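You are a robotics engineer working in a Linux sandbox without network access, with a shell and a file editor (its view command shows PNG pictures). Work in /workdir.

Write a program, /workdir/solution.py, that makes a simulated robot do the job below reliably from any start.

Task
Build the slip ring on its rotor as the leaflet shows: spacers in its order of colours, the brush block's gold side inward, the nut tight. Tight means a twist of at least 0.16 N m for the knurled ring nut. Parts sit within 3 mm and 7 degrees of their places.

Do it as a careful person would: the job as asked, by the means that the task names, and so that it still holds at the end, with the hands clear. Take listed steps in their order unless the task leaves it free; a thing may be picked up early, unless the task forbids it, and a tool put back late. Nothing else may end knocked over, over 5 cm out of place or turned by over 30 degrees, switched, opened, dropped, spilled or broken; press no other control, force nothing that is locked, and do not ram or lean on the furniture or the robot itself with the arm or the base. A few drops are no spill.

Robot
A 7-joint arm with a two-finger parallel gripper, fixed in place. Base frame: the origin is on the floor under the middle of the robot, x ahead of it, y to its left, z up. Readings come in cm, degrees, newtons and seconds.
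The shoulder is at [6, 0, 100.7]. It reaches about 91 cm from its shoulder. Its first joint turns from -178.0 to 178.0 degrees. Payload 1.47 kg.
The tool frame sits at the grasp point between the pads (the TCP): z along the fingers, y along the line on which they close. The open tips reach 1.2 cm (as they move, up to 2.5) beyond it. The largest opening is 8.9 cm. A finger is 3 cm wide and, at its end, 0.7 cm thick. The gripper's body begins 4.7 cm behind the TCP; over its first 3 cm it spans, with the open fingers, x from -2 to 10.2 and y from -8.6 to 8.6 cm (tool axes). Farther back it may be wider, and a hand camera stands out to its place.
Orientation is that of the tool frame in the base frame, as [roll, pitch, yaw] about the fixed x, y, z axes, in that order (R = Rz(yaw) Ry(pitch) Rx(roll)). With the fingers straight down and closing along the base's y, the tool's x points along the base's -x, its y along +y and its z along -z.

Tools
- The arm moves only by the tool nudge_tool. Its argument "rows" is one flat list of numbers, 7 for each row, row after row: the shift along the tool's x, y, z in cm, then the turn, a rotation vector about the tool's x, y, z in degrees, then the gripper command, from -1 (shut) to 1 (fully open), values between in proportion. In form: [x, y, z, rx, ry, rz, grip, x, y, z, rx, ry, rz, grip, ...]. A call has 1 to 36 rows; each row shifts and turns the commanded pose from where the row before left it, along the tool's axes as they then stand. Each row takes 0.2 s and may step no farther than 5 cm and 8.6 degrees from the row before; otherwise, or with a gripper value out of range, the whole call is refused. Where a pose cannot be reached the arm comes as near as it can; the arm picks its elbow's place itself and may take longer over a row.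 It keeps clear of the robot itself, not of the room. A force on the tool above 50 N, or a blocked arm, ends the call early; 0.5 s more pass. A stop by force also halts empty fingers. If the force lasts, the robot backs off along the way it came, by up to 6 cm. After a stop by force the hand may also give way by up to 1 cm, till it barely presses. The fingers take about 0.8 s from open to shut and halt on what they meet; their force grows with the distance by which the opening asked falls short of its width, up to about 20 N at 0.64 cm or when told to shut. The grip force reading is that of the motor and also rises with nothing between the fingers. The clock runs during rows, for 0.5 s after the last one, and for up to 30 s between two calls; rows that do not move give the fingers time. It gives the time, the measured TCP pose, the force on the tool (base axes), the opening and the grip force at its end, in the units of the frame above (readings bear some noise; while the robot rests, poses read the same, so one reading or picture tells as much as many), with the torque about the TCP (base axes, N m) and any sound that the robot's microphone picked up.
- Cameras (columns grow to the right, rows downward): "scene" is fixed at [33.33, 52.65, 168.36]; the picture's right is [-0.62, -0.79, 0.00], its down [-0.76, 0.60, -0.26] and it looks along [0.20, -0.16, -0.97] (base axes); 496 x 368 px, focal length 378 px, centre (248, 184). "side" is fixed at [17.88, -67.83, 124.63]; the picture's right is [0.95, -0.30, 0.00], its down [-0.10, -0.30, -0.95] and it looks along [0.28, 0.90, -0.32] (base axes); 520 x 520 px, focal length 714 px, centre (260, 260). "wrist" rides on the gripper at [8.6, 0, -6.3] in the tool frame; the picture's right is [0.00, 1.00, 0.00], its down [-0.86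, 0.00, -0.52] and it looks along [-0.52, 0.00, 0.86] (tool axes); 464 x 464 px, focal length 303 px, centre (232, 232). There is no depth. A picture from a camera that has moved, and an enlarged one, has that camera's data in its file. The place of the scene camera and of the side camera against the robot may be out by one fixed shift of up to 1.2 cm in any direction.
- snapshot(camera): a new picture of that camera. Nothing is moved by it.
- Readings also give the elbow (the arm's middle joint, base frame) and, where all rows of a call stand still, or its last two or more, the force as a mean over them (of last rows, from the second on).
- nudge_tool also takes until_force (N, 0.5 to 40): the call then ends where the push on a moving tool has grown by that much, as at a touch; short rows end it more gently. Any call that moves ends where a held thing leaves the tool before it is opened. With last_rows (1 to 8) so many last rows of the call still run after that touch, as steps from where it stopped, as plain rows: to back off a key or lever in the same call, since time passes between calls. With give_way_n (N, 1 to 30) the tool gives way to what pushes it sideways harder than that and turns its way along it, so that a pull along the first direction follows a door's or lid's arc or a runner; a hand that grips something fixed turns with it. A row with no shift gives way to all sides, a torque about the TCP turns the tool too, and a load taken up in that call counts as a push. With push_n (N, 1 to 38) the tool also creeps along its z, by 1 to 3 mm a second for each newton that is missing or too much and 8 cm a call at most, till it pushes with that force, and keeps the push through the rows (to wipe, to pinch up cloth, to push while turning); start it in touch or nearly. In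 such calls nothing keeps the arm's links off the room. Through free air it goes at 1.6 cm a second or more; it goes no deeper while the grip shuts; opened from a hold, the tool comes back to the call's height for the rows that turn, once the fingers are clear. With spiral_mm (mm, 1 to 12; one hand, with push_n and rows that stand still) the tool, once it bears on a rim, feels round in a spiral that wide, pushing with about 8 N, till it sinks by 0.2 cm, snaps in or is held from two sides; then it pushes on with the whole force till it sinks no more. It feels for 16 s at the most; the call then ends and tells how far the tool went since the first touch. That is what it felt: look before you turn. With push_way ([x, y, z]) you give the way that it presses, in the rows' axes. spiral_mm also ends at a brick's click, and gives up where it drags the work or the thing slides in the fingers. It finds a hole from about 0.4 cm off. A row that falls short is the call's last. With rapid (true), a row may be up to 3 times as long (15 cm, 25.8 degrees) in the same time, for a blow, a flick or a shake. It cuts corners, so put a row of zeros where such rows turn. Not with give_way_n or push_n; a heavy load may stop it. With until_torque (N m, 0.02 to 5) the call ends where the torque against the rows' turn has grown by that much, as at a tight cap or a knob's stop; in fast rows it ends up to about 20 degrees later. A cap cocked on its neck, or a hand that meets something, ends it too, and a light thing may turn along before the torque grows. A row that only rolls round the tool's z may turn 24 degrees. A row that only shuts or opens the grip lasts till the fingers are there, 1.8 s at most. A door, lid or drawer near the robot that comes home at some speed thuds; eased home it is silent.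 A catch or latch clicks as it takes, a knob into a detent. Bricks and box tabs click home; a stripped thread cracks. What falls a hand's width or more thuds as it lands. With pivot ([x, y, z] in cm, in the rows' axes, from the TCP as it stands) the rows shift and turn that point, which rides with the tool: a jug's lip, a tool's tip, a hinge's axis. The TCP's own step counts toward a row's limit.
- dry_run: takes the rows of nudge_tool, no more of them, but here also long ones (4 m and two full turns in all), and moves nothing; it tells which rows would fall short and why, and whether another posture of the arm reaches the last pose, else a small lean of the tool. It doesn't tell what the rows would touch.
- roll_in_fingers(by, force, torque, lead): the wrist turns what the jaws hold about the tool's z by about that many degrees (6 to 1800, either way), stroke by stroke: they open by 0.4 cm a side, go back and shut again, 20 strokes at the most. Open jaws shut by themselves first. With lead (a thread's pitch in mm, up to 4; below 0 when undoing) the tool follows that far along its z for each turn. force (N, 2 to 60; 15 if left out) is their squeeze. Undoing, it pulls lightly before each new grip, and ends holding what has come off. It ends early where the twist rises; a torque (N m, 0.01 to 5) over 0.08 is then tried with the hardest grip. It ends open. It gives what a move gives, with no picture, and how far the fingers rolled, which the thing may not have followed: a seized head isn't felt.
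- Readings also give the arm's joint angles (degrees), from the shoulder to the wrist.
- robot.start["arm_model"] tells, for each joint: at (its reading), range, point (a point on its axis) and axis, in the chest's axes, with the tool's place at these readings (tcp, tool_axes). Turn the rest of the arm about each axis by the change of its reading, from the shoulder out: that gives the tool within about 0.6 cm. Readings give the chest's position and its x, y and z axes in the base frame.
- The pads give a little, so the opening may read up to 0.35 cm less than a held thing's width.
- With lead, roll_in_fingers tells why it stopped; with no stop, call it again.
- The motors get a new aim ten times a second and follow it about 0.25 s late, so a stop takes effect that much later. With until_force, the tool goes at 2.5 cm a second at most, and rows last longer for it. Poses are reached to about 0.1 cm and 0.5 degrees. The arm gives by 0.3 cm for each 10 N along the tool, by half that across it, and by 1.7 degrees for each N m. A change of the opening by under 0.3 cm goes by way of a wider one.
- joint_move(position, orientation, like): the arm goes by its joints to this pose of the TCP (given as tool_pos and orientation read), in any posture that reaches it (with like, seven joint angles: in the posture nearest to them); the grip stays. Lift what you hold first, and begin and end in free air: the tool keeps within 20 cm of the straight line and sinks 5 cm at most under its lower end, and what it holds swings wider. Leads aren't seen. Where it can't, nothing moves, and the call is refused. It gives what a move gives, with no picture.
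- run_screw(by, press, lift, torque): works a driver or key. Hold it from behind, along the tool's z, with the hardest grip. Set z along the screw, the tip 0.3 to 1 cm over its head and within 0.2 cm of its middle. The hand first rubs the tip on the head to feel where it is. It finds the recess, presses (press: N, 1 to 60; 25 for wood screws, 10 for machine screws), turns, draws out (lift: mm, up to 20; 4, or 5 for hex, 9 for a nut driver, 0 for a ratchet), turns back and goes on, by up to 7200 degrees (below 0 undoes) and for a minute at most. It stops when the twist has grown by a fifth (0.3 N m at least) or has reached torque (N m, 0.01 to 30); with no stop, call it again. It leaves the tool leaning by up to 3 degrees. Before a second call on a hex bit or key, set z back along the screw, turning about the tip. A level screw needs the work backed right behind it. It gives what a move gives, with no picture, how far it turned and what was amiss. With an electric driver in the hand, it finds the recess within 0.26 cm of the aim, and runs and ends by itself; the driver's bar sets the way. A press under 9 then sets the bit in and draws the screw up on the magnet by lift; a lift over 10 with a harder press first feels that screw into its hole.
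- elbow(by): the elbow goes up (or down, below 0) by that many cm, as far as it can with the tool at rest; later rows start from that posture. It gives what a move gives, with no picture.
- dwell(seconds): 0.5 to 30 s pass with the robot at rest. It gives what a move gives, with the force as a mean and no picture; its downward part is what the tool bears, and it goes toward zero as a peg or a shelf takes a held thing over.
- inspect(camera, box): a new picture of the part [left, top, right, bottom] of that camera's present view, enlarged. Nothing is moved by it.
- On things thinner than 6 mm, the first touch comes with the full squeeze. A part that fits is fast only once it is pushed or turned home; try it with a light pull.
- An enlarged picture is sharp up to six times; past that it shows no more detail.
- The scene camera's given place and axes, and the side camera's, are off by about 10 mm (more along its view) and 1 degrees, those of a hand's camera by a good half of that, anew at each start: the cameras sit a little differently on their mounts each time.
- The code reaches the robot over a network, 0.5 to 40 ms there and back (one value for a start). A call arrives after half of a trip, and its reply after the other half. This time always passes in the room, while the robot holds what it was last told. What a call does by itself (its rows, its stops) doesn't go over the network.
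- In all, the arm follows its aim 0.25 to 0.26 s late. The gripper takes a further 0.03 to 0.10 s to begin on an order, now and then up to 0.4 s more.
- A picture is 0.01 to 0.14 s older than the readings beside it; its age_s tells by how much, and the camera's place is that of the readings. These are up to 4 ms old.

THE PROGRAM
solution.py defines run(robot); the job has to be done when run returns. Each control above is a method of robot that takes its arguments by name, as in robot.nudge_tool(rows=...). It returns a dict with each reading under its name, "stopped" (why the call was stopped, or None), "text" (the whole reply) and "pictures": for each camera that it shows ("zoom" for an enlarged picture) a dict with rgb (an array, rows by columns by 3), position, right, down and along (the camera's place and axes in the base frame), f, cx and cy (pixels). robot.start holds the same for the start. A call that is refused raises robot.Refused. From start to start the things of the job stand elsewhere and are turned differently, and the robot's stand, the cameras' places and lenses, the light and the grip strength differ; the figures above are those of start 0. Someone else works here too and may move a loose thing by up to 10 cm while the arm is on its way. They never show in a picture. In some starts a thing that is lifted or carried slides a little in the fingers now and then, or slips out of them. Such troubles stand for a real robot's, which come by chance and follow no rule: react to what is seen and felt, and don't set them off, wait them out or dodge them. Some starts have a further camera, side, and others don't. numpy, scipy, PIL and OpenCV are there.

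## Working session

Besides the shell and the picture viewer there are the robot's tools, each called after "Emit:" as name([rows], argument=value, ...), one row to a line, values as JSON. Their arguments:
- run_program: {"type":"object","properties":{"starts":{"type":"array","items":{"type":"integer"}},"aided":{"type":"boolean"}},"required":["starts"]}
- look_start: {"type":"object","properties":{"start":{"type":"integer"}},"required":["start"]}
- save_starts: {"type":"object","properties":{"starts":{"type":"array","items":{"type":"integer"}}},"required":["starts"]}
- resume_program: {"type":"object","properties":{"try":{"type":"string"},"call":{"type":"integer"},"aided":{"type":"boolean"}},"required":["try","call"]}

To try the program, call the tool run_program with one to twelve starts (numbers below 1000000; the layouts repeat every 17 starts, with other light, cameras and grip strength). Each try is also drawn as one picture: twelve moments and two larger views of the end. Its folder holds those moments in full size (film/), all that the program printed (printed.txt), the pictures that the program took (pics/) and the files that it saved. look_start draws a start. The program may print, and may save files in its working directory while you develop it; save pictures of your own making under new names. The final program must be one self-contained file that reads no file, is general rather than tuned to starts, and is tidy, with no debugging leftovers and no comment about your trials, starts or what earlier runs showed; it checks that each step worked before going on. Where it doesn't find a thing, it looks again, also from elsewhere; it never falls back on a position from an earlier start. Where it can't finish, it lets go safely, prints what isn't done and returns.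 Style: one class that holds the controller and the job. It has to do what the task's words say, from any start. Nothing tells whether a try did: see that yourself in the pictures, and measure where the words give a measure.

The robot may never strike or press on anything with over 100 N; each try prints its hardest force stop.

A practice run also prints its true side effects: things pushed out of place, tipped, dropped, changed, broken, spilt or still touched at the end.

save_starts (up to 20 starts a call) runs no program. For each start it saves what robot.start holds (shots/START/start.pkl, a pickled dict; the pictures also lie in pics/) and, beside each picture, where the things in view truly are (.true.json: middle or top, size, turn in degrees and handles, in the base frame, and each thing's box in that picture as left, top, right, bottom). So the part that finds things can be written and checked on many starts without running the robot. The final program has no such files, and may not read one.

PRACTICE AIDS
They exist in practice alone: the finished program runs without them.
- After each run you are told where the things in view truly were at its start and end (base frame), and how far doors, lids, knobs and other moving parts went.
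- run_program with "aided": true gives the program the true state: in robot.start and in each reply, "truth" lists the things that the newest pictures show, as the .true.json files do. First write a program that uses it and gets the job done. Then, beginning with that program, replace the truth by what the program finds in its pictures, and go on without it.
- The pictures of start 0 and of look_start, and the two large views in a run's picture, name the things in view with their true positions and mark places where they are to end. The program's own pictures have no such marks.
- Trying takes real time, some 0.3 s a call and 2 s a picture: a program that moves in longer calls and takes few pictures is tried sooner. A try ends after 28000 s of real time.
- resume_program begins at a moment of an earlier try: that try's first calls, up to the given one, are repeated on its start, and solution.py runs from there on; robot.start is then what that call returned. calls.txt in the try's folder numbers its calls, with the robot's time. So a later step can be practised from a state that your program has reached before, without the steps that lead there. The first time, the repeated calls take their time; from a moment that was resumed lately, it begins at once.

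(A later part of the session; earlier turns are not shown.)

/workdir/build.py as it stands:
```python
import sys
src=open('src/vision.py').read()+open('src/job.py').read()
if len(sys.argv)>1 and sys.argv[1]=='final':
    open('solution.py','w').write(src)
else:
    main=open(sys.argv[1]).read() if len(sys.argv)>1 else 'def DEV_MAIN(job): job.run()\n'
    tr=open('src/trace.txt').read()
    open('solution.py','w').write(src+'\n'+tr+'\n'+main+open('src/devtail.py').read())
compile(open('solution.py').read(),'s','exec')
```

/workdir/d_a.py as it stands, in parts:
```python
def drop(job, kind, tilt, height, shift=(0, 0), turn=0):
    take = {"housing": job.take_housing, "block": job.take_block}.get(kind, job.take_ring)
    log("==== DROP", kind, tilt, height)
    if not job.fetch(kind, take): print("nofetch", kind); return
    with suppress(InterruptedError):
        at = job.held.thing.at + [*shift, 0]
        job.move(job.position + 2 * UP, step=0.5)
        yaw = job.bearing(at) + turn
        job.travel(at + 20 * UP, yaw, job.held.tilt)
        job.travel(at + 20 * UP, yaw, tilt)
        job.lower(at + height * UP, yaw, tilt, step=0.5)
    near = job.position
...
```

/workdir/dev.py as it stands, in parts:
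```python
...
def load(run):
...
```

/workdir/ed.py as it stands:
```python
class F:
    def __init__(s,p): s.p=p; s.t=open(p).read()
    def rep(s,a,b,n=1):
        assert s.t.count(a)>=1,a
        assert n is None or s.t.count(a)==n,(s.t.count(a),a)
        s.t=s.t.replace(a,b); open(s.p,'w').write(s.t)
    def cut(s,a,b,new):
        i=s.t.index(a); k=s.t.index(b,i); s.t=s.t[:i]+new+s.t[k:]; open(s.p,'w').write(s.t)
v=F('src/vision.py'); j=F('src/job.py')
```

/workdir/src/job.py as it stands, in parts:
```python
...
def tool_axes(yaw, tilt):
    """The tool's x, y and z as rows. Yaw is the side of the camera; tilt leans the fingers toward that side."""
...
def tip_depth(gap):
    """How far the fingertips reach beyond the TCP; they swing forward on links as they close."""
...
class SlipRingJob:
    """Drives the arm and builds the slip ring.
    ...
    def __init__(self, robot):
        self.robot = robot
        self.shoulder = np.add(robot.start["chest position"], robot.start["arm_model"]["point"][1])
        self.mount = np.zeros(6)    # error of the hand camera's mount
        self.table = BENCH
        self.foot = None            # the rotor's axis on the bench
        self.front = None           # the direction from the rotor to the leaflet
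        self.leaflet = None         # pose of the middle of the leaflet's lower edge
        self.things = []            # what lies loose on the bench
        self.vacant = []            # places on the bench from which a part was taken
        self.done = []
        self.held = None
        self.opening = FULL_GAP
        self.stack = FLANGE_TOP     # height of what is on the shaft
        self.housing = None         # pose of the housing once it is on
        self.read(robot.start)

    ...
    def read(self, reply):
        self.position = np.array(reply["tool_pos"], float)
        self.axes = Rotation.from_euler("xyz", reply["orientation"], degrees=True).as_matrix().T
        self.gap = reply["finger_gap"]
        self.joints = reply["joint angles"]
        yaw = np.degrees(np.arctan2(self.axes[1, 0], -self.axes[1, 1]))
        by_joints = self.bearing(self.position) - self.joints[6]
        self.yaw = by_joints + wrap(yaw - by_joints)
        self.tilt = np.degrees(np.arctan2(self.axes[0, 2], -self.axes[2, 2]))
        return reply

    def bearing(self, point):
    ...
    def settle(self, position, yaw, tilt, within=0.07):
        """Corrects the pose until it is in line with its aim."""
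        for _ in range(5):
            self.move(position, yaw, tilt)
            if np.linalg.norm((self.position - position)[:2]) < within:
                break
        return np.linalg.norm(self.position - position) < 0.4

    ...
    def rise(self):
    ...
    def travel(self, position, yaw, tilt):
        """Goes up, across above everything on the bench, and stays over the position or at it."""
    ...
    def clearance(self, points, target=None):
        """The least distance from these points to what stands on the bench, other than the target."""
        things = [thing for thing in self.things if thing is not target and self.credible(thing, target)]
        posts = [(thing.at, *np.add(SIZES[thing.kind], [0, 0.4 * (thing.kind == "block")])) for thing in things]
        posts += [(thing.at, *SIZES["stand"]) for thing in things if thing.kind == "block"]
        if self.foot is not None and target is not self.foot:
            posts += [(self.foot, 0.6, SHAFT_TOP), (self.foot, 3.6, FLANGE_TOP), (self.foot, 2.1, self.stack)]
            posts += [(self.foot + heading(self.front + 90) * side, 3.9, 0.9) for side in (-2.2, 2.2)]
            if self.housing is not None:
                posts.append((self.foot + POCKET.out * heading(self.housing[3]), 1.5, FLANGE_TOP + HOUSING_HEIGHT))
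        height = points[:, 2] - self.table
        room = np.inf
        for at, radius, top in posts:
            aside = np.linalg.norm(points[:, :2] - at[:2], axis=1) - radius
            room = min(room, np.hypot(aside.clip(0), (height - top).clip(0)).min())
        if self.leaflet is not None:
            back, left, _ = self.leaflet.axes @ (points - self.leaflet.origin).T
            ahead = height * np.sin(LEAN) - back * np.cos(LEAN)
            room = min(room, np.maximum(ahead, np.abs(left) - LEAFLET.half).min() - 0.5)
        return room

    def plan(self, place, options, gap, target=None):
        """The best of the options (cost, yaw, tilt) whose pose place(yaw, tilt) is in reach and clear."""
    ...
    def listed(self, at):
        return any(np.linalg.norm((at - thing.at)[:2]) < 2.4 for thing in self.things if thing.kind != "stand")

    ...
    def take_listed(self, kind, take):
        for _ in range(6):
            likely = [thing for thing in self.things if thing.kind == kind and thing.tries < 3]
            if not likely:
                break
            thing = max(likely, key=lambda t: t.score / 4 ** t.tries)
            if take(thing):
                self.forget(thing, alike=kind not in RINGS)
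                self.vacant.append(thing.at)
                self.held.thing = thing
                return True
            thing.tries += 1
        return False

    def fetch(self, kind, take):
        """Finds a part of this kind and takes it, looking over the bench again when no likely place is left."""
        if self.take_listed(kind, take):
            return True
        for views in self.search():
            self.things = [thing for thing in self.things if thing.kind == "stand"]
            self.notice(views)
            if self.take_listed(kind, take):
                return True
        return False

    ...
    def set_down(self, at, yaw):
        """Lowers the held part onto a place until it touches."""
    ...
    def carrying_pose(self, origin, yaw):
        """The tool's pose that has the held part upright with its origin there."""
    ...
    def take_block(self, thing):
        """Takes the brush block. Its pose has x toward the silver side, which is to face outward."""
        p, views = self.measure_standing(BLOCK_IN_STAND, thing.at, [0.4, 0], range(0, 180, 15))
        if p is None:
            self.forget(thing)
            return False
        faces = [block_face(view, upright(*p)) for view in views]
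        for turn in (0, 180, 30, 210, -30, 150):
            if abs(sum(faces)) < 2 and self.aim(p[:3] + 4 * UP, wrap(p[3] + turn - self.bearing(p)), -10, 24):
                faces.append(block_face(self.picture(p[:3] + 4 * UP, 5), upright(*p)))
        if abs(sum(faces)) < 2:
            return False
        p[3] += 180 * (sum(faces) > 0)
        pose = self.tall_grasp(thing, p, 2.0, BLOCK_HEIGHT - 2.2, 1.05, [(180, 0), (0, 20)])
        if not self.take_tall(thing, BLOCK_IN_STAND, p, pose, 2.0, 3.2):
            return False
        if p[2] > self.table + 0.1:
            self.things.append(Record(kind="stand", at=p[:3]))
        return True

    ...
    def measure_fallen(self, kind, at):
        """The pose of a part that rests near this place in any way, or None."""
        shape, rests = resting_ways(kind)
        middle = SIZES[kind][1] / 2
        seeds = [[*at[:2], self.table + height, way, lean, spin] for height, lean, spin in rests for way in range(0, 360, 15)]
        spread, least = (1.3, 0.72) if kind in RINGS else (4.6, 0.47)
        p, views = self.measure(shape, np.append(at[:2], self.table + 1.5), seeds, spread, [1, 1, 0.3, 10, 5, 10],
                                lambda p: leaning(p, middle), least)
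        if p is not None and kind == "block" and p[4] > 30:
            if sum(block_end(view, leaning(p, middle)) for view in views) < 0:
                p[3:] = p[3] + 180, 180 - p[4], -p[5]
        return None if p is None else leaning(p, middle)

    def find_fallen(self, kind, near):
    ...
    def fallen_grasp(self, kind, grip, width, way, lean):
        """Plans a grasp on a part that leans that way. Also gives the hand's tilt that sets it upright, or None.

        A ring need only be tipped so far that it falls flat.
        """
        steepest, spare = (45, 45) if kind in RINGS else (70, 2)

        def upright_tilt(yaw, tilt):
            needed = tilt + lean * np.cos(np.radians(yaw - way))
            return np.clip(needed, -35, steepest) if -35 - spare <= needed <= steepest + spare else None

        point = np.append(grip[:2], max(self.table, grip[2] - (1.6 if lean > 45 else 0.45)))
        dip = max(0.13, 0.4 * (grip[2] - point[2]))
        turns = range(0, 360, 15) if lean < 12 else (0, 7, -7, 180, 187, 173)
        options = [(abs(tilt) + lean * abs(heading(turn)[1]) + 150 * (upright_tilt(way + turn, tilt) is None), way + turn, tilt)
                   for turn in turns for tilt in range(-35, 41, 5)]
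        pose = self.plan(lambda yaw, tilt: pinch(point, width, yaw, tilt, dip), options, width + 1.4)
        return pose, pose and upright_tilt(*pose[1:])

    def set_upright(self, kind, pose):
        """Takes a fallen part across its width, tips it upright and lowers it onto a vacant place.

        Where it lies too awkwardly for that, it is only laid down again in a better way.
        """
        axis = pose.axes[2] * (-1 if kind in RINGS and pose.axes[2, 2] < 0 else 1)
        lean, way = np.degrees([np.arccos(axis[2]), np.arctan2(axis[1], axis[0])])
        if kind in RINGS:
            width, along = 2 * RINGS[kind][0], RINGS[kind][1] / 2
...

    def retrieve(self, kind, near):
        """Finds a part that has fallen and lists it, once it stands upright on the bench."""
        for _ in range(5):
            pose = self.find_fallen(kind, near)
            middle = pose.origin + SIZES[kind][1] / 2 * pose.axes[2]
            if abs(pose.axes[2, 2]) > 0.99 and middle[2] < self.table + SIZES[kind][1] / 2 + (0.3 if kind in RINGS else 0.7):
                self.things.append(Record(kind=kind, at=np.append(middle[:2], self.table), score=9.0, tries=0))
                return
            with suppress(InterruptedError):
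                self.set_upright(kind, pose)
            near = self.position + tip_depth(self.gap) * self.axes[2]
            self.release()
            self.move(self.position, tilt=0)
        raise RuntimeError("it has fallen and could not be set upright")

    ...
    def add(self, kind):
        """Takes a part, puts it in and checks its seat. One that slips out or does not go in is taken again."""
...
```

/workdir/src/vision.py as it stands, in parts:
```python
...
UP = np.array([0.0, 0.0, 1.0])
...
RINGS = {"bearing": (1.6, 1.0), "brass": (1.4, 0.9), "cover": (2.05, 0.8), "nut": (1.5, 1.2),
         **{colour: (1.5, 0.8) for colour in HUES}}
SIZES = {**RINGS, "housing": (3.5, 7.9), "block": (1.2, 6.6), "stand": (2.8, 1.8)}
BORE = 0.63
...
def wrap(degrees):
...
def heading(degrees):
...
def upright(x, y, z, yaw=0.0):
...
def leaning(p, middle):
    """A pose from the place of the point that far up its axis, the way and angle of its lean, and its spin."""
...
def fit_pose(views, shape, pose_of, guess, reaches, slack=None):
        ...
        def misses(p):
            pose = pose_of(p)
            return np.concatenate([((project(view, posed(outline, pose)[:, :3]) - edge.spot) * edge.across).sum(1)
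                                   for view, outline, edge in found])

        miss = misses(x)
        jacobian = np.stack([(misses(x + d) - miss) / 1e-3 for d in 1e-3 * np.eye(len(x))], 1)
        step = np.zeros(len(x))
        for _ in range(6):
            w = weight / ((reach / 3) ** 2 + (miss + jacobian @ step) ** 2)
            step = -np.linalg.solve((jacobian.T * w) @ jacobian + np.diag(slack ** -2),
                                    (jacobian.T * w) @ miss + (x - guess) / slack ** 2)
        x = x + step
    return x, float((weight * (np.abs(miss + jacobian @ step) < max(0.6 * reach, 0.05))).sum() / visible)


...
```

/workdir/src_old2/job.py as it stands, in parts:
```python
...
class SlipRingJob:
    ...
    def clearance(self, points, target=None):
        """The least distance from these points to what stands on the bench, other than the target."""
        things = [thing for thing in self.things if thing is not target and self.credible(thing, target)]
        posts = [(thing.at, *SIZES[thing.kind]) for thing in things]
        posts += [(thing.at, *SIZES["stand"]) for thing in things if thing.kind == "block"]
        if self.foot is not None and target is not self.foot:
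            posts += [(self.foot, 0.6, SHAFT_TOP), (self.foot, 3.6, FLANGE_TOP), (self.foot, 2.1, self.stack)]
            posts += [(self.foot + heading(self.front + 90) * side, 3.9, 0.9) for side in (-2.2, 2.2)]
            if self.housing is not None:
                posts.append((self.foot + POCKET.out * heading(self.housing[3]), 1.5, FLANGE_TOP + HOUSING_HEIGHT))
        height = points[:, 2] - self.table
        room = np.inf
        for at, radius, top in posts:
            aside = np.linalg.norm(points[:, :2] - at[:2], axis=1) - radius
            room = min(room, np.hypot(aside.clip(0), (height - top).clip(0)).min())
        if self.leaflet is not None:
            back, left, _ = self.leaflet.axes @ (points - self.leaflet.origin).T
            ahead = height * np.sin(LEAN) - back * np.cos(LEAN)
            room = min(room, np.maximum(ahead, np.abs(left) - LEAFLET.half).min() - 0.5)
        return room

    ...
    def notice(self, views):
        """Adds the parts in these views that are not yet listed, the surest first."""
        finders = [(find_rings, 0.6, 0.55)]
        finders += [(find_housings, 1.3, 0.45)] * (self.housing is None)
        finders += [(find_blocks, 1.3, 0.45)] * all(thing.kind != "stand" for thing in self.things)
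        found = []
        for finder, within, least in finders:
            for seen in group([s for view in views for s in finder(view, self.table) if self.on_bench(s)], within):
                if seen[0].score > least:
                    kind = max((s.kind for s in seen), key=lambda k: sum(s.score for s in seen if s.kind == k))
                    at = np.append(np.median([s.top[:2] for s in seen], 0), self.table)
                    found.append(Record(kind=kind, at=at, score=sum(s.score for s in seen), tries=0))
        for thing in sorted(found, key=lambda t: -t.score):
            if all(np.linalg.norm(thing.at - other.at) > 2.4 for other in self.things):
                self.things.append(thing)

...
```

```bash
cd /workdir && python3 lf.py 015_start111 015_start113 | grep -v block_end | cut -c1-200 | head -80
```

```text
== 015_start111
==== DROP nut 65 5
 L98 v27 ([37.22 40.19 74.53 -6.17 -3.23 0.02], 0.80)
==== DROP brass 70 4.5
 L122   #76 nudge n10  t181.5 [45.21, 38.02, 94.07] [179.9, -7.6, 104.1] gap0.0 j[22, 14, 22, 106, 2, 57, -62] stopped in row 3: the held thing left the tool; the commanded pose is now the measured on
 L137 v34 ([45.91 38.07 74.42 70.54 1.28 0.02], 0.93)
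==== DROP housing 65 9
 L184 v43 ([ 41.42 20.21 77.3 224.09 89.57 -0.1 ], 0.64)
 L194 v43 grasp(([38.36 17.24 78.57], -135.91, -20), 4.20) -> True
 L203 v43 set_down([45.03 38.06 73.96], 59.27) -> True
 L204 v43 SU(housing, <>) -> None
[v48 0.17][v50 0.13][v52 0.20] L240 v54 ([ 31.26 33.62 76.14 315.02 90.25 -78.83], 0.48)
 L251 v54 grasp(([34.27 30.61 77.36], -44.98, -20), 4.20) -> False
 L252 v54 SU(housing, <>) -> None
 L266 v59 ([ 29.43 35.36 76.27 135.05 89.63 78.06], 0.49)
 L277 v59 grasp(([26.2 38.42 77.57], 142.05, -25), 4.20) -> False
 L278 v59 SU(housing, <>) -> None
[v64 0.30][v65 0.20][v67 0.30][v68 0.17] L311 v70 ([ 31.11 35.22 76.21 44.9 90.81 -73.73], 0.41)
[v71 0.25] L320 v73 ([ 29.46 35.41 76.17 135.04 89.67 78.66], 0.48)
 L331 v73 grasp(([26.45 38.42 77.43], 135.04, -20), 4.20) -> False
 L332 v73 SU(housing, <>) -> None
 L347 v78 ([ 29.66 35.51 75.98 135.4 85.5 85.17], 0.45)
[v79 0.29][v80 0.24][v82 0.35][v83 0.27][v85 0.18] L375 v87 ([ 29.47 35.42 76.11 134.95 90.07 79.12], 0.49)
 L386 v87 grasp(([26.46 38.43 77.35], 134.95, -20), 4.20) -> False
 L387 v87 SU(housing, <>) -> None
==== DROP block 50 9
 L440 v97 ([ 47.01 22.75 74.28 285.23 88.32 3.34], 0.83)
 L452 v97 grasp(([47.6 20.66 76.92], -81.77, -20), 2.00) -> True
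 L453   #304 nudge n8  t911.5 [47.61, 20.58, 91.08] [180.0, 19.5, -81.7] gap0.0 j[28, 1, -9, 128, 25, 50, 84] stopped in row 8: the held thing left the tool; the commanded pose is now the measured one
 L467 v102 ([ 48.95 17.16 74.62 288.14 85.97 -14.9 ], 0.82)
 L479 v102 grasp(([49.8 14.57 76.86], -71.86, -15), 2.00) -> True
 L480   #322 nudge n7  t961.1 [49.98, 14.59, 88.74] [-178.9, 15.1, -71.4] gap0.0 j[13, 5, -1, 125, 20, 52, 71] stopped in row 7: the held thing left the tool; the commanded pose is now the measured on
 L495 v107 ([ 47.24 15.9 74.43 105.01 89.51 -12.04], 0.85)
 L507 v107 grasp(([47.82 13.74 76.92], -74.99, -20), 2.00) -> True
 L513 v107 set_down([45.03 38.06 73.96], 59.27) -> True
 L514 v107 SU(block, <>) -> None
 L529 v112 ([ 53.82 34.35 74.39 328.45 91.48 -0.64], 0.78)
 L534 v112 SU(block, <>) -> None
 L548 v117 ([ 53.74 34.47 74.32 327.22 88.19 -5. ], 0.71)
 L553 v117 SU(block, <>) -> None
==== DROP housing 65 9
== 015_start113
==== DROP nut 65 5
 L82 v21 ([ 53.65 23.08 75.49 208.01 91.57 0.02], 0.86)
 L92 v21 grasp(([53.65 23.08 76.58], 28.01, 0), 3.00) -> True
 L101 v21 set_down([52.39 22.78 74.02], 26.15) -> True
 L102 v21 SU(nut, <>) -> None
 L117 v26 ([ 51.69 22.41 74.6 -18.99 -3.14 0.02], 0.86)
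==== DROP brass 70 4.5
 L160 v33 ([ 47.74 44.04 74.45 257.22 1.1 0.02], 0.97)
==== DROP housing 65 9
 L207 v42 ([ 67.16 38.48 77.37 208.26 89.51 -0.11], 0.64)
 L217 v42 grasp(([63.94 36.75 78.39], 28.26, 5), 4.20) -> True
 L225 v42 set_down([64.12 36.85 74.02], 28.26) -> True
 L226 v42 SU(housing, <>) -> None
 L240 v47 ([ 67.32 38.5 77.37 208.3 89.63 -0.06], 0.67)
 L250 v47 grasp(([64.1 36.77 78.38], 28.30, 5), 4.20) -> True
 L258 v47 set_down([64.28 36.87 74.02], 28.30) -> True
 L259 v47 SU(housing, <>) -> None
 L273 v52 ([ 67.4 38.57 77.39 208.26 89.51 0.02], 0.62)
 L283 v52 grasp(([64.18 36.84 78.41], 28.26, 5), 4.20) -> True
 L291 v52 set_down([64.36 36.94 74.02], 28.26) -> True
 L292 v52 SU(housing, <>) -> None
 L306 v57 ([ 67.55 38.65 77.37 208.03 89.59 -0.08], 0.68)
 L316 v57 grasp(([64.32 36.93 78.39], 28.03, 5), 4.20) -> True
 L324 v57 set_down([64.51 37.02 74.02], 28.03) -> True
 L325 v57 SU(housing, <>) -> None
 L340 v62 ([ 67.7 38.69 77.38 208.58 89.55 0.02], 0.65)
 L350 v62 grasp(([64.49 36.94 78.39], 28.58, 5), 4.20) -> True
 L358 v62 set_down([64.67 37.04 74.02], 28.58) -> True
 L359 v62 SU(housing, <>) -> None
==== DROP block 50 9
 L409 v71 ([58.01 28.53 74.47 -7.98 90.32 -6.39], 0.89)
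 L414 v71 SU(block, <>) -> None
 L428 v76 ([ 58. 28.53 74.49 172.02 89.4 6.17], 0.89)
 L433 v76 SU(block, <>) -> None
 L448 v81 ([58.02 28.58 74.45 -7.92 90.35 -5.89], 0.90)
 L453 v81 SU(block, <>) -> None
 L467 v86 ([ 58. 28.57 74.45 352.04 90.39 -5.94], 0.90)
 L472 v86 SU(block, <>) -> None
```

```bash
cd /workdir && grep -h -A12 '"brush stand"' shots/*/pics/*.true.json | tr -d ' \n' | cut -c1-200; echo; python3 - <<'E'
from ed import *
j.rep('''        self.vacant = []            # places on the bench from which a part was taken
''','')
j.rep('''                self.vacant.append(thing.at)
''','')
j.rep('''        posts = [(thing.at, *np.add(SIZES[thing.kind], [0, 0.4 * (thing.kind == "block")])) for thing in things]
        posts += [(thing.at, *SIZES["stand"]) for thing in things if thing.kind == "block"]
''','''        posts = [(thing.at, *SIZES[thing.kind]) for thing in things]
        posts += [(thing.at, 2.8, 2.2) for thing in things if thing.kind == "block"]
        if self.stand is not None:
            posts += [(self.stand.origin + [x, y, 0] @ self.stand.axes, 0.9, 1.8) for x in (-0.8, 0.8) for y in (-1.5, 0, 1.5)]
''')
v.rep(', "stand": (2.8, 1.8)}','}')
j.rep('''        if p[2] > self.table + 0.1:
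            self.things.append(Record(kind="stand", at=p[:3]))
''','''        self.stand = self.stand or upright(*p)
''')
j.rep('''        self.housing = None         # pose''','''        self.stand = None           # pose of the brush block's stand once it is empty
        self.housing = None         # pose''')
j.rep(' for thing in self.things if thing.kind != "stand")',' for thing in self.things)')
j.rep('self.things = [thing for thing in self.things if thing.kind == "stand"]','self.things = []')
j.rep('''        if self.stand is not None:
''','''        if self.stand is not None and (target is None or target is self.foot or target.kind != "block"):
''')
j.rep('''        return None if p is None else leaning(p, middle)
''','''        return None if p is None or np.linalg.norm(p[:2] - self.foot[:2]) < middle + 1 else leaning(p, middle)
''')
j.cut('    def set_upright(self','    def retrieve(self','''    def take_fallen(self, kind, pose):
        """Takes a fallen part across its width, by its top end if it can. Gives how it is held, or None."""
        axis = pose.axes[2] * (-1 if kind in RINGS and pose.axes[2, 2] < 0 else 1)
        lean, way = np.degrees([np.arccos(axis[2]), np.arctan2(axis[1], axis[0])])
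        if kind in RINGS:
            width, heights = 2 * RINGS[kind][0], [RINGS[kind][1] / 2]
        elif kind == "housing":
            width, heights = 4.2, [7.4, 8.2] + [4.0, 0.5] * (abs(pose.axes[0, 2]) > 0.9)
        else:
            width, heights = 2.0 if abs(pose.axes[1, 2]) < 0.7 else 0.8, [5.0, 6.2, 3.3, 1.6, 0.4]
        for height in heights:
            grip = pose.origin + height * pose.axes[2]
            grasp, tipped = self.fallen_grasp(kind, grip, width, way, lean)
            if grasp is None:
                continue
            tipped = tipped if height >= heights[0] else None
            below = np.append(grip[:2], self.table)
            self.rise()
            self.opening = width + 1.2
            if not self.travel(*grasp) or not self.grasp(grasp, width, below if tipped is None else pose.origin):
                break
            self.held.tilt = grasp[2] if tipped is None else tipped
            return Record(tipping=tipped is not None, below=below, top=pose.origin + heights[0] * pose.axes[2] - below,
                          foot=pose.origin - below, yaw=grasp[1], tilt=grasp[2], way=way, lean=lean)
        return None

    def set_upright(self, kind, pose):
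        """Takes a fallen part, tips it upright and lowers it onto a free spot.

        Where it lies too awkwardly for that, it is only laid down again in a better way.
        """
        hold = self.take_fallen(kind, pose)
        if hold is None:
            return
        width = self.held.width

        def lies_well(at, yaw):
            top, foot = at + np.array([hold.top, hold.foot]) @ upright(0, 0, 0, yaw - hold.yaw).axes
            return (self.clearance(np.linspace(top, foot, 4) * [1, 1, 0]) > width
                    and self.fallen_grasp(kind, top, width, hold.way + yaw - hold.yaw, hold.lean)[1] is not None)

        spots = [self.foot + [back, left, 0] @ upright(*self.foot, self.front).axes
                 for back in (-6, -1, 4, 9) for left in (9, 13, 17, 21, -9, -13, -17, -21)]
        spots = [at for at in spots + [hold.below] if self.clearance(at[None]) > SIZES[kind][0] + 0.5]
        for at in sorted(spots, key=lambda at: 0.1 * abs(np.linalg.norm(at - self.shoulder) - 62) - min(self.clearance(at[None]), 7)):
            turns = range(-30, 31, 15) if hold.tipping else range(-160, 161, 20)
            options = [(abs(turn), self.bearing(at) + turn, self.held.tilt) for turn in turns
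                       if hold.tipping or lies_well(at, self.bearing(at) + turn)]
            down = self.plan(lambda yaw, _: self.carrying_pose(at, yaw)[0], options, width + 1.4)
            if down is not None and self.travel(down[0], down[1], hold.tilt) and self.set_down(at, down[1]):
                return
        self.held.origin, self.held.tilt = self.held.origin * 0, hold.tilt
        self.set_down(hold.below + tip_depth(width) * UP, hold.yaw)

''')
j.rep('options, width + 1.4)\n        return pose, pose and','options, width + 1.2)\n        return pose, pose and')
j.rep('''        for _ in range(5):
            pose = self.find_fallen''','''        for _ in range(9):
            pose = self.find_fallen''')
j.rep('''        for _ in range(6):
            if not self.fetch''','''        for _ in range(8):
            if not self.fetch''')
E
(cat d_drop.py; echo 'TESTS=[("housing",65,9),("block",10,14),("block",50,9,(-3,0),-100),("housing",65,9,(0,0),90),("cover",70,5.5,(0,0),-60)]') > d_a.py; python3 build.py d_a.py
```

```text
{"time_s":0.0,"things":[{"name":"ballbearing","centre":[34.5,-21.3,74.5],"size":[3.2,3.2,1.0],"yaw":152.0,"tilt":0,"foot_top_z":[74.0,75.0],"box":[182,204,195,217]},{"name":"redspacer","centre":[28.7,
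```

```bash
cd /workdir && python3 -c "
import json,glob
print({tuple(t['size']) for f in glob.glob('shots/*/pics/*.true.json') for t in json.load(open(f))['things'] if t['name']=='brush stand'})
from ed import *
j.rep('np.linspace(top, foot, 4) * [1, 1, 0]','np.linspace(top, foot, 4)')
" && python3 build.py d_a.py
```

```text
{(4.4, 3.2, 1.8)}
```

Emit:
run_program(starts=[111,113,109])

```text
start 111: the program ran to its end; ended at 208 s after 70 calls; force stops 0; side effects: none; picture: runs/016_start111/film.png
truly, at the start (base frame, cm): ball bearing middle [28.7, 44.9, 74.5], turned 36.0 degrees; red spacer middle [13.1, 44.5, 74.4], turned -79.0 degrees; brass contact ring middle [35.5, 24.7, 74.4], turned 105.0 degrees; purple spacer middle [42.2, 28.6, 74.4], turned 151.0 degrees; brass contact ring middle [45.0, 38.1, 74.4], turned -96.0 degrees; green spacer middle [21.3, 41.8, 74.4], turned -37.0 degrees; brass contact ring middle [16.4, 57.2, 74.4], turned 110.0 degrees; blue spacer middle [34.8, 46.5, 74.4], turned -158.0 degrees; ball bearing middle [8.2, 38.7, 74.5], turned 57.0 degrees; clear housing middle [39.7, 19.7, 77.9], turned 47.0 degrees; orange brush block middle [49.1, 27.1, 77.7], turned -40.0 degrees; end cover middle [31.9, 14.7, 74.4], turned 59.0 degrees; knurled ring nut middle [36.0, 39.0, 74.6], turned 44.0 degrees; slip ring rotor middle [30.8, 35.0, 80.4], turned -45.0 degrees; leaflet middle [50.1, 54.4, 87.3], turned -45.0 degrees; brush stand middle [49.1, 27.1, 74.9], turned -40.0 degrees
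truly, at the end (base frame, cm): ball bearing middle [28.7, 44.9, 74.5], turned 36.0 degrees; red spacer middle [13.1, 44.5, 74.4], turned -79.0 degrees; brass contact ring middle [35.5, 24.7, 74.4], turned 105.0 degrees; purple spacer middle [42.2, 28.6, 74.4], turned 151.0 degrees; brass contact ring middle [45.0, 38.1, 74.4], turned -96.0 degrees; green spacer middle [21.3, 41.8, 74.4], turned -37.0 degrees; brass contact ring middle [16.4, 57.2, 74.4], turned 110.0 degrees; blue spacer middle [34.8, 46.5, 74.4], turned -158.0 degrees; ball bearing middle [8.2, 38.7, 74.5], turned 57.0 degrees; clear housing middle [40.7, 21.4, 76.7], turned -57.0 degrees; orange brush block middle [49.1, 27.1, 77.7], turned -40.0 degrees; end cover middle [31.9, 14.7, 74.4], turned 59.0 degrees; knurled ring nut middle [36.0, 39.0, 74.6], turned 44.0 degrees; brush stand middle [49.1, 27.1, 74.9], turned -40.0 degrees; blue lead middle [55.9, 6.4, 74.2]; slip ring rotor middle [30.8, 35.0, 80.4], turned -45.0 degrees
           ~~~~~~~~~~~^~~~~~~~~~~~~~~~~~~~~~~~~~~~~~
TypeError: can't multiply sequence by non-int of type 'numpy.bool'

start 113: the program ran to its end; ended at 324 s after 98 calls; force stops 0; side effects: none; picture: runs/016_start113/film.png
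truly, at the start (base frame, cm): ball bearing middle [69.4, 28.0, 74.5], turned 24.0 degrees; red spacer middle [39.8, 60.9, 74.4], turned -125.0 degrees; brass contact ring middle [66.1, 16.5, 74.4], turned 68.0 degrees; purple spacer middle [35.8, 38.1, 74.4], turned -115.0 degrees; brass contact ring middle [39.0, 46.6, 74.4], turned 46.0 degrees; green spacer middle [59.3, 40.9, 74.4], turned 134.0 degrees; brass contact ring middle [47.6, 45.1, 74.4], turned -82.0 degrees; blue spacer middle [33.6, 43.4, 74.4], turned 45.0 degrees; ball bearing middle [60.1, 32.7, 74.5], turned 91.0 degrees; clear housing middle [66.0, 37.9, 77.9], turned -5.0 degrees; orange brush block middle [60.5, 23.9, 77.7], turned -73.0 degrees; end cover middle [64.5, 4.3, 74.4], turned -45.0 degrees; knurled ring nut middle [52.4, 22.7, 74.6], turned 47.0 degrees; scrap tray middle [15.9, 59.0, 75.4], turned -45.0 degrees; black clamp knob middle [4.6, 68.9, 83.2], turned -45.0 degrees; blue contact lid middle [4.6, 68.9, 81.7], turned -45.0 degrees
truly, at the end (base frame, cm): ball bearing middle [69.4, 28.0, 74.5], turned 24.0 degrees; red spacer middle [39.8, 60.9, 74.4], turned -125.0 degrees; brass contact ring middle [66.1, 16.5, 74.4], turned 68.0 degrees; purple spacer middle [35.8, 38.1, 74.4], turned -115.0 degrees; brass contact ring middle [39.0, 46.6, 74.4], turned 46.0 degrees; green spacer middle [59.3, 40.9, 74.4], turned 134.0 degrees; brass contact ring middle [47.6, 45.1, 74.4], turned -82.0 degrees; blue spacer middle [33.6, 43.4, 74.4], turned 45.0 degrees; ball bearing middle [60.1, 32.7, 74.5], turned 91.0 degrees; clear housing middle [66.7, 38.8, 76.7], turned -65.0 degrees; orange brush block middle [60.5, 23.9, 77.7], turned -73.0 degrees; end cover middle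 [64.5, 4.3, 74.4], turned -45.0 degrees; knurled ring nut middle [52.4, 22.7, 74.6], turned 47.0 degrees; brush stand middle [60.5, 23.9, 74.9], turned -73.0 degrees; slip ring rotor middle [52.0, 35.0, 80.4], turned -45.0 degrees; leaflet middle [71.3, 54.4, 87.3], turned -45.0 degrees
           ~~~~~~~~~~~^~~~~~~~~~~~~~~~~~~~~~~~~~~~~~
TypeError: can't multiply sequence by non-int of type 'numpy.bool'

start 109: the program ran to its end; ended at 164 s after 60 calls; force stops 0; side effects: none; picture: runs/016_start109/film.png
truly, at the start (base frame, cm): ball bearing middle [27.8, 34.1, 74.5], turned -95.0 degrees; red spacer middle [32.1, 28.5, 74.4], turned 107.0 degrees; brass contact ring middle [22.1, 49.6, 74.4], turned 84.0 degrees; purple spacer middle [36.4, 43.8, 74.4], turned -74.0 degrees; brass contact ring middle [16.9, 37.8, 74.4], turned -17.0 degrees; green spacer middle [8.6, 47.1, 74.4], turned -99.0 degrees; brass contact ring middle [24.1, 55.7, 74.4], turned -86.0 degrees; blue spacer middle [23.3, 42.0, 74.4], turned -143.0 degrees; ball bearing middle [41.0, 47.8, 74.5], turned -111.0 degrees; clear housing middle [41.5, 19.5, 77.9], turned 88.0 degrees; orange brush block middle [54.5, 36.9, 77.7], turned -51.0 degrees; end cover middle [57.1, 26.6, 74.4], turned 57.0 degrees; knurled ring nut middle [44.6, 12.0, 74.6], turned -111.0 degrees; slip ring rotor middle [37.8, 35.0, 80.4], turned -45.0 degrees; scrap tray middle [1.8, 59.0, 75.4], turned -45.0 degrees; black clamp knob middle [-9.5, 68.9, 83.2], turned -45.0 degrees
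truly, at the end (base frame, cm): ball bearing middle [27.8, 34.1, 74.5], turned -95.0 degrees; red spacer middle [32.1, 28.5, 74.4], turned 107.0 degrees; brass contact ring middle [22.1, 49.6, 74.4], turned 84.0 degrees; purple spacer middle [36.4, 43.8, 74.4], turned -74.0 degrees; brass contact ring middle [16.9, 37.8, 74.4], turned -17.0 degrees; green spacer middle [8.6, 47.1, 74.4], turned -99.0 degrees; brass contact ring middle [24.1, 55.7, 74.4], turned -86.0 degrees; blue spacer middle [23.3, 42.0, 74.4], turned -143.0 degrees; ball bearing middle [41.0, 47.8, 74.5], turned -111.0 degrees; clear housing middle [44.9, 16.3, 75.9], turned -43.0 degrees; orange brush block middle [54.5, 36.9, 77.7], turned -51.0 degrees; end cover middle [57.1, 26.6, 74.4], turned 57.0 degrees; knurled ring nut middle [44.6, 11.9, 74.6], turned -111.0 degrees; blue lead middle [62.9, 6.4, 74.2]; slip ring rotor middle [37.8, 35.0, 80.4], turned -45.0 degrees; brush stand middle [54.5, 36.9, 74.9], turned -51.0 degrees
           ~~~~~~~~~~~^~~~~~~~~~~~~~~~~~~~~~~~~~~~~~
TypeError: can't multiply sequence by non-int of type 'numpy.bool'
```

```bash
cd /workdir && python3 - <<'E'
from ed import *
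j.rep('[7.4, 8.2] + [4.0, 0.5] * (abs(pose.axes[0, 2]) > 0.9)','[7.4, 8.2, 4.0, 0.5] if abs(pose.axes[0, 2]) > 0.9 else [7.4, 8.2]')
E
cat > t_mock.py <<'E'
import sys,pickle,json,glob,collections
import numpy as np
exec(open('src/vision.py').read()); exec(open('src/job.py').read())
np.set_printoptions(precision=1,suppress=True)
class Fake:
    Refused=ValueError
    def __init__(s,start): s.start=start; s.p=np.array([30,30,100.]); s.a=tool_axes(45,0); s.gap=8.9; s.width=None
    def rep(s):
        yaw=np.degrees(np.arctan2(s.a[1,0],-s.a[1,1])); b=np.degrees(np.arctan2(s.p[1],s.p[0]-6))
        return {'tool_pos':s.p.copy(),'orientation':Rotation.from_matrix(s.a.T).as_euler('xyz',degrees=True),'finger_gap':s.gap,'joint angles':[0]*6+[wrap(b-yaw)],'stopped':None}
    def nudge_tool(s,rows,**k):
        for r in np.reshape(rows,(-1,7)):
            assert np.linalg.norm(r[:3])<=5 and np.linalg.norm(r[3:6])<=8.6 and abs(r[6])<=1
            s.p=s.p+r[:3]@s.a; s.a=(s.a.T@Rotation.from_rotvec(r[3:6],degrees=True).as_matrix()).T; s.gap=max((r[6]+1)*4.45,s.width)
        return s.rep()
rng=np.random.default_rng(0); C=collections.Counter()
names={'ball bearing':'bearing','brass contact ring':'brass','clear housing':'housing','orange brush block':'block','end cover':'cover','knurled ring nut':'nut'}
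for S in range(17):
    T={}
    for f in sorted(glob.glob(f'shots/{S}/pics/*.true.json')):
        for t in json.load(open(f))['things']: T[(t['name'],tuple(t['centre']))]=t
    T=list(T.values()); start=pickle.load(open(f'shots/{S}/start.pkl','rb'))
    ro=[t for t in T if 'rotor' in t['name']]
    if not ro: continue
    for kind in sys.argv[1:]:
      for n in range(6):
        r=Fake(start); j=SlipRingJob(r); j.read(r.rep()); j.foot=np.array([*ro[0]['centre'][:2],74.]); j.front=ro[0]['yaw']+90; j.leaflet=upright(*j.foot+17*heading(j.front),j.front)
        later={'housing':['block','cover','nut'],'block':['cover','nut']}.get(kind,['housing','block','cover','nut','bearing','brass','green','blue'])
        kn=lambda t:names.get(t['name'],t['name'].split()[0])
        j.things=[Record(kind=kn(t),at=np.array([*t['centre'][:2],74.]),score=3,tries=0) for t in T if kn(t) in later]
        src=[t for t in T if kn(t)==kind]
        if not src: continue
        src=src[0]; j.stack=10.2 if kind in('housing','block') else 5
        if kind=='block': j.stand=upright(*src['centre'][:2],74,src['yaw']+90); j.housing=np.array([*j.foot,j.front+180])
        while True:
            at=np.array(src['centre'][:2])+rng.normal(0,3.5,2); way=rng.uniform(0,360)
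            z,lean,spin={'housing':[(2.1,90,75),(3.3,90,0)],'block':[(.45,90,0)]*2}.get(kind,[(1.5,90,0)]*2)[n%2]
            pose=leaning(np.array([*at,74+z,way,lean,spin]),SIZES[kind][1]/2)
            pts=np.linspace(pose.origin,pose.origin+SIZES[kind][1]*pose.axes[2],6)*[1,1,0]+74*UP
            if j.clearance(pts)>SIZES[kind][0]*.7: break
        r.width={'housing':4.2,'block':2.0}.get(kind,3.0); res=[]
        tf=j.take_fallen; sd=j.set_down
        def take(*a):
            h=tf(*a); res.append('none' if h is None else 'tip' if h.tipping else 'relay'); res.append(h); return h
        def down(at,yaw): res.append('ok' if abs(at[2]-74)<.01 else 'stuck'); return sd(at,yaw)
        j.take_fallen=take; j.set_down=down
        j.set_upright(kind,pose); k=(kind,res[0],res[-1] if len(res)>2 else ''); C[k]+=1
        if k[2]!='ok': print(k,S,'dist',round(np.hypot(at[0]-6,at[1])),'way-bearing',round(wrap(way-j.bearing(at))),'from rotor',round(np.hypot(*(at-j.foot[:2]))),'from src',round(np.hypot(*(at-src['centre'][:2])),1))
print(C)
E
time python3 t_mock.py housing block red
```

```text
('housing', 'none', '') 4 dist 67 way-bearing 140 from rotor 20 from src 6.7
('red', 'none', '') 4 dist 47 way-bearing 117 from rotor 11 from src 3.8
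('red', 'none', '') 7 dist 41 way-bearing 122 from rotor 7 from src 2.6
('red', 'none', '') 7 dist 42 way-bearing 94 from rotor 6 from src 3.1
('red', 'none', '') 8 dist 48 way-bearing -10 from rotor 10 from src 5.4
('red', 'none', '') 9 dist 38 way-bearing -1 from rotor 19 from src 6.8
('red', 'none', '') 10 dist 44 way-bearing -148 from rotor 8 from src 4.2
('block', 'none', '') 11 dist 59 way-bearing -24 from rotor 9 from src 4.7
('housing', 'none', '') 12 dist 69 way-bearing 64 from rotor 32 from src 7.8
('red', 'none', '') 16 dist 64 way-bearing 169 from rotor 13 from src 1.3
('red', 'none', '') 16 dist 67 way-bearing -172 from rotor 16 from src 2.6
('red', 'none', '') 16 dist 63 way-bearing 33 from rotor 12 from src 2.9
Counter({('red', 'tip', 'ok'): 57, ('housing', 'tip', 'ok'): 42, ('block', 'relay', 'ok'): 40, ('block', 'tip', 'ok'): 31, ('housing', 'relay', 'ok'): 28, ('red', 'none', ''): 9, ('red', 'relay', 'ok'): 6, ('housing', 'none', ''): 2, ('block', 'none', ''): 1})
real	1m1.678s
user	0m58.720s
sys	0m0.264s
```

```bash
cd /workdir && python3 - <<'E'
from ed import *
j.cut('''        if kind in RINGS:
            width, heights''','''    def set_upright''','''        if kind in RINGS:
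            radius, height = RINGS[kind]
            grips = [(2 * radius, height / 2, 0)] + ([(height, height / 2, 90)] if lean > 70 else [])
        elif kind == "housing":
            grips = [(4.2, height, 0) for height in (7.4, 8.2, 4.0, 0.5) if height > 7 or abs(pose.axes[0, 2]) > 0.9]
        else:
            grips = [(2.0 if abs(pose.axes[1, 2]) < 0.7 else 0.8, height, 0) for height in (5.0, 6.2, 3.3, 1.6, 0.4)]
        for width, height, turn in grips:
            grip = pose.origin + height * pose.axes[2]
            grasp, tipped = self.fallen_grasp(kind, grip, width, way + turn, lean)
            if grasp is None:
                continue
            tipping = tipped is not None and height >= grips[0][1] and not turn
            below = np.append(grip[:2], self.table)
            self.rise()
            self.opening = width + 1.2
            if not self.travel(*grasp) or not self.grasp(grasp, width, pose.origin if tipping else below):
                break
            self.held.tilt = tipped if tipping else grasp[2]
            ends = pose.origin - below + np.outer([grips[0][1], 0], pose.axes[2])
            return Record(tipping=tipping, below=below, ends=ends, width=grips[0][0], yaw=grasp[1], tilt=grasp[2],
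                          way=way, lean=lean)
        return None

''')
j.rep('''        width = self.held.width

''','''        width = hold.width

''')
j.rep('np.array([hold.top, hold.foot]) @','hold.ends @')
E
sed -i 's/        j.take_fallen=take; j.set_down=down/        j.take_fallen=take; j.set_down=down; g=j.grasp\n        def grasp(p,w,*a): r.width=w; return g(p,w,*a)\n        j.grasp=grasp/' t_mock.py; python3 t_mock.py red block | tail -5; python3 build.py d_a.py
```

```text
('block', 'none', '') 11 dist 59 way-bearing 154 from rotor 9 from src 5.2
('red', 'none', '') 16 dist 67 way-bearing -44 from rotor 16 from src 2.9
Counter({('red', 'tip', 'ok'): 58, ('block', 'relay', 'ok'): 38, ('block', 'tip', 'ok'): 33, ('red', 'relay', 'ok'): 13, ('block', 'none', ''): 1, ('red', 'none', ''): 1})
```

Emit:
run_program(starts=[111,113,109])

```text
start 111: the program ran to its end; ended at 1037 s after 364 calls; force stops 0; side effects: none; picture: runs/017_start111/film.png
truly, at the start (base frame, cm): ball bearing middle [28.7, 44.9, 74.5], turned 36.0 degrees; red spacer middle [13.1, 44.5, 74.4], turned -79.0 degrees; brass contact ring middle [35.5, 24.7, 74.4], turned 105.0 degrees; purple spacer middle [42.2, 28.6, 74.4], turned 151.0 degrees; brass contact ring middle [45.0, 38.1, 74.4], turned -96.0 degrees; green spacer middle [21.3, 41.8, 74.4], turned -37.0 degrees; brass contact ring middle [16.4, 57.2, 74.4], turned 110.0 degrees; blue spacer middle [34.8, 46.5, 74.4], turned -158.0 degrees; ball bearing middle [8.2, 38.7, 74.5], turned 57.0 degrees; clear housing middle [39.7, 19.7, 77.9], turned 47.0 degrees; orange brush block middle [49.1, 27.1, 77.7], turned -40.0 degrees; end cover middle [31.9, 14.7, 74.4], turned 59.0 degrees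; knurled ring nut middle [36.0, 39.0, 74.6], turned 44.0 degrees; slip ring rotor middle [30.8, 35.0, 80.4], turned -45.0 degrees; leaflet middle [50.1, 54.4, 87.3], turned -45.0 degrees; brush stand middle [49.1, 27.1, 74.9], turned -40.0 degrees
truly, at the end (base frame, cm): ball bearing middle [28.7, 44.9, 74.5], turned 36.0 degrees; red spacer middle [13.1, 44.5, 74.4], turned -79.0 degrees; brass contact ring middle [35.5, 24.7, 74.4], turned 105.0 degrees; purple spacer middle [42.2, 28.6, 74.4], turned 151.0 degrees; brass contact ring middle [45.0, 38.1, 74.4], turned -96.0 degrees; green spacer middle [21.3, 41.8, 74.4], turned -37.0 degrees; brass contact ring middle [16.4, 57.2, 74.4], turned 110.0 degrees; blue spacer middle [34.8, 46.5, 74.4], turned -158.0 degrees; ball bearing middle [8.2, 38.7, 74.5], turned 57.0 degrees; clear housing middle [25.9, 53.2, 77.9], turned 85.0 degrees; orange brush block middle [49.0, 34.8, 77.3], turned 129.0 degrees; end cover middle [36.0, 12.4, 74.4], turned -7.0 degrees; knurled ring nut middle [36.0, 39.0, 74.6], turned 44.0 degrees; blue lead middle [55.9, 6.4, 74.2]; brush stand middle [49.2, 27.1, 74.9], turned -40.0 degrees; slip ring rotor middle [30.8, 35.0, 80.4], turned -45.0 degrees
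housing ok 61 [25.2  53.23]; block ok 35 [49.07 34.79]; nofetch block
housing ok 58 [25.29 53.25]; cover ok 10 [36.   12.35];

start 113: the program ran to its end; ended at 1076 s after 381 calls; force stops 0; side effects: none; picture: runs/017_start113/film.png
truly, at the start (base frame, cm): ball bearing middle [69.4, 28.0, 74.5], turned 24.0 degrees; red spacer middle [39.8, 60.9, 74.4], turned -125.0 degrees; brass contact ring middle [66.1, 16.5, 74.4], turned 68.0 degrees; purple spacer middle [35.8, 38.1, 74.4], turned -115.0 degrees; brass contact ring middle [39.0, 46.6, 74.4], turned 46.0 degrees; green spacer middle [59.3, 40.9, 74.4], turned 134.0 degrees; brass contact ring middle [47.6, 45.1, 74.4], turned -82.0 degrees; blue spacer middle [33.6, 43.4, 74.4], turned 45.0 degrees; ball bearing middle [60.1, 32.7, 74.5], turned 91.0 degrees; clear housing middle [66.0, 37.9, 77.9], turned -5.0 degrees; orange brush block middle [60.5, 23.9, 77.7], turned -73.0 degrees; end cover middle [64.5, 4.3, 74.4], turned -45.0 degrees; knurled ring nut middle [52.4, 22.7, 74.6], turned 47.0 degrees; scrap tray middle [15.9, 59.0, 75.4], turned -45.0 degrees; black clamp knob middle [4.6, 68.9, 83.2], turned -45.0 degrees; blue contact lid middle [4.6, 68.9, 81.7], turned -45.0 degrees
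truly, at the end (base frame, cm): ball bearing middle [69.4, 28.0, 74.5], turned 24.0 degrees; red spacer middle [39.8, 60.9, 74.4], turned -125.0 degrees; brass contact ring middle [66.1, 16.5, 74.4], turned 68.0 degrees; purple spacer middle [35.3, 37.6, 74.4], turned -115.0 degrees; brass contact ring middle [39.0, 46.6, 74.4], turned 46.0 degrees; green spacer middle [59.3, 40.9, 74.4], turned 134.0 degrees; brass contact ring middle [47.6, 45.1, 74.4], turned -82.0 degrees; blue spacer middle [33.6, 43.4, 74.4], turned 45.0 degrees; ball bearing middle [60.1, 32.7, 74.5], turned 91.0 degrees; clear housing middle [40.9, 36.8, 77.9], turned -53.0 degrees; orange brush block middle [39.9, 52.7, 77.3], turned -47.0 degrees; end cover middle [67.2, 0.7, 74.4], turned -116.0 degrees; knurled ring nut middle [52.4, 22.7, 74.6], turned 47.0 degrees; blue lead middle [77.1, 6.4, 74.2]; red lead middle [84.9, -1.4, 74.2]; brush stand middle [60.5, 23.9, 74.9], turned -74.0 degrees
housing ok 77 [41.39 37.07]; block ok 37 [39.92 52.72]; block ok 65 [39.89 52.77]; housing ok 59 [41.38 37.11]; cover ok 10 [67.18  0.69];

start 109: the program ran to its end; ended at 1318 s after 418 calls; force stops 0; side effects: none; picture: runs/017_start109/film.png
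truly, at the start (base frame, cm): ball bearing middle [27.8, 34.1, 74.5], turned -95.0 degrees; red spacer middle [32.1, 28.5, 74.4], turned 107.0 degrees; brass contact ring middle [22.1, 49.6, 74.4], turned 84.0 degrees; purple spacer middle [36.4, 43.8, 74.4], turned -74.0 degrees; brass contact ring middle [16.9, 37.8, 74.4], turned -17.0 degrees; green spacer middle [8.6, 47.1, 74.4], turned -99.0 degrees; brass contact ring middle [24.1, 55.7, 74.4], turned -86.0 degrees; blue spacer middle [23.3, 42.0, 74.4], turned -143.0 degrees; ball bearing middle [41.0, 47.8, 74.5], turned -111.0 degrees; clear housing middle [41.5, 19.5, 77.9], turned 88.0 degrees; orange brush block middle [54.5, 36.9, 77.7], turned -51.0 degrees; end cover middle [57.1, 26.6, 74.4], turned 57.0 degrees; knurled ring nut middle [44.6, 12.0, 74.6], turned -111.0 degrees; slip ring rotor middle [37.8, 35.0, 80.4], turned -45.0 degrees; scrap tray middle [1.8, 59.0, 75.4], turned -45.0 degrees; black clamp knob middle [-9.5, 68.9, 83.2], turned -45.0 degrees
truly, at the end (base frame, cm): ball bearing middle [27.8, 34.1, 74.5], turned -95.0 degrees; red spacer middle [32.1, 28.5, 74.4], turned 107.0 degrees; brass contact ring middle [22.1, 49.6, 74.4], turned 84.0 degrees; purple spacer middle [36.4, 43.8, 74.4], turned -74.0 degrees; brass contact ring middle [16.9, 37.8, 74.4], turned -17.0 degrees; green spacer middle [8.6, 47.1, 74.4], turned -99.0 degrees; brass contact ring middle [24.1, 55.7, 74.4], turned -86.0 degrees; blue spacer middle [23.3, 42.0, 74.4], turned -143.0 degrees; ball bearing middle [41.0, 47.8, 74.5], turned -111.0 degrees; clear housing middle [48.6, 21.8, 77.9], turned 118.0 degrees; orange brush block middle [58.0, 38.8, 76.8], turned -48.0 degrees; end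 cover middle [61.3, 24.0, 74.4], turned 10.0 degrees; knurled ring nut middle [44.7, 11.7, 74.6], turned -112.0 degrees; blue plug middle [70.3, 17.1, 74.6], turned -45.0 degrees; blue lead middle [62.9, 6.4, 74.2]; blue plug middle [73.7, 13.7, 74.6], turned -45.0 degrees
housing ok 62 [49.06 22.32]; block FAIL it was not found; nofetch block
housing ok 39 [49.2  22.29]; cover ok 10 [61.3  23.99];
```

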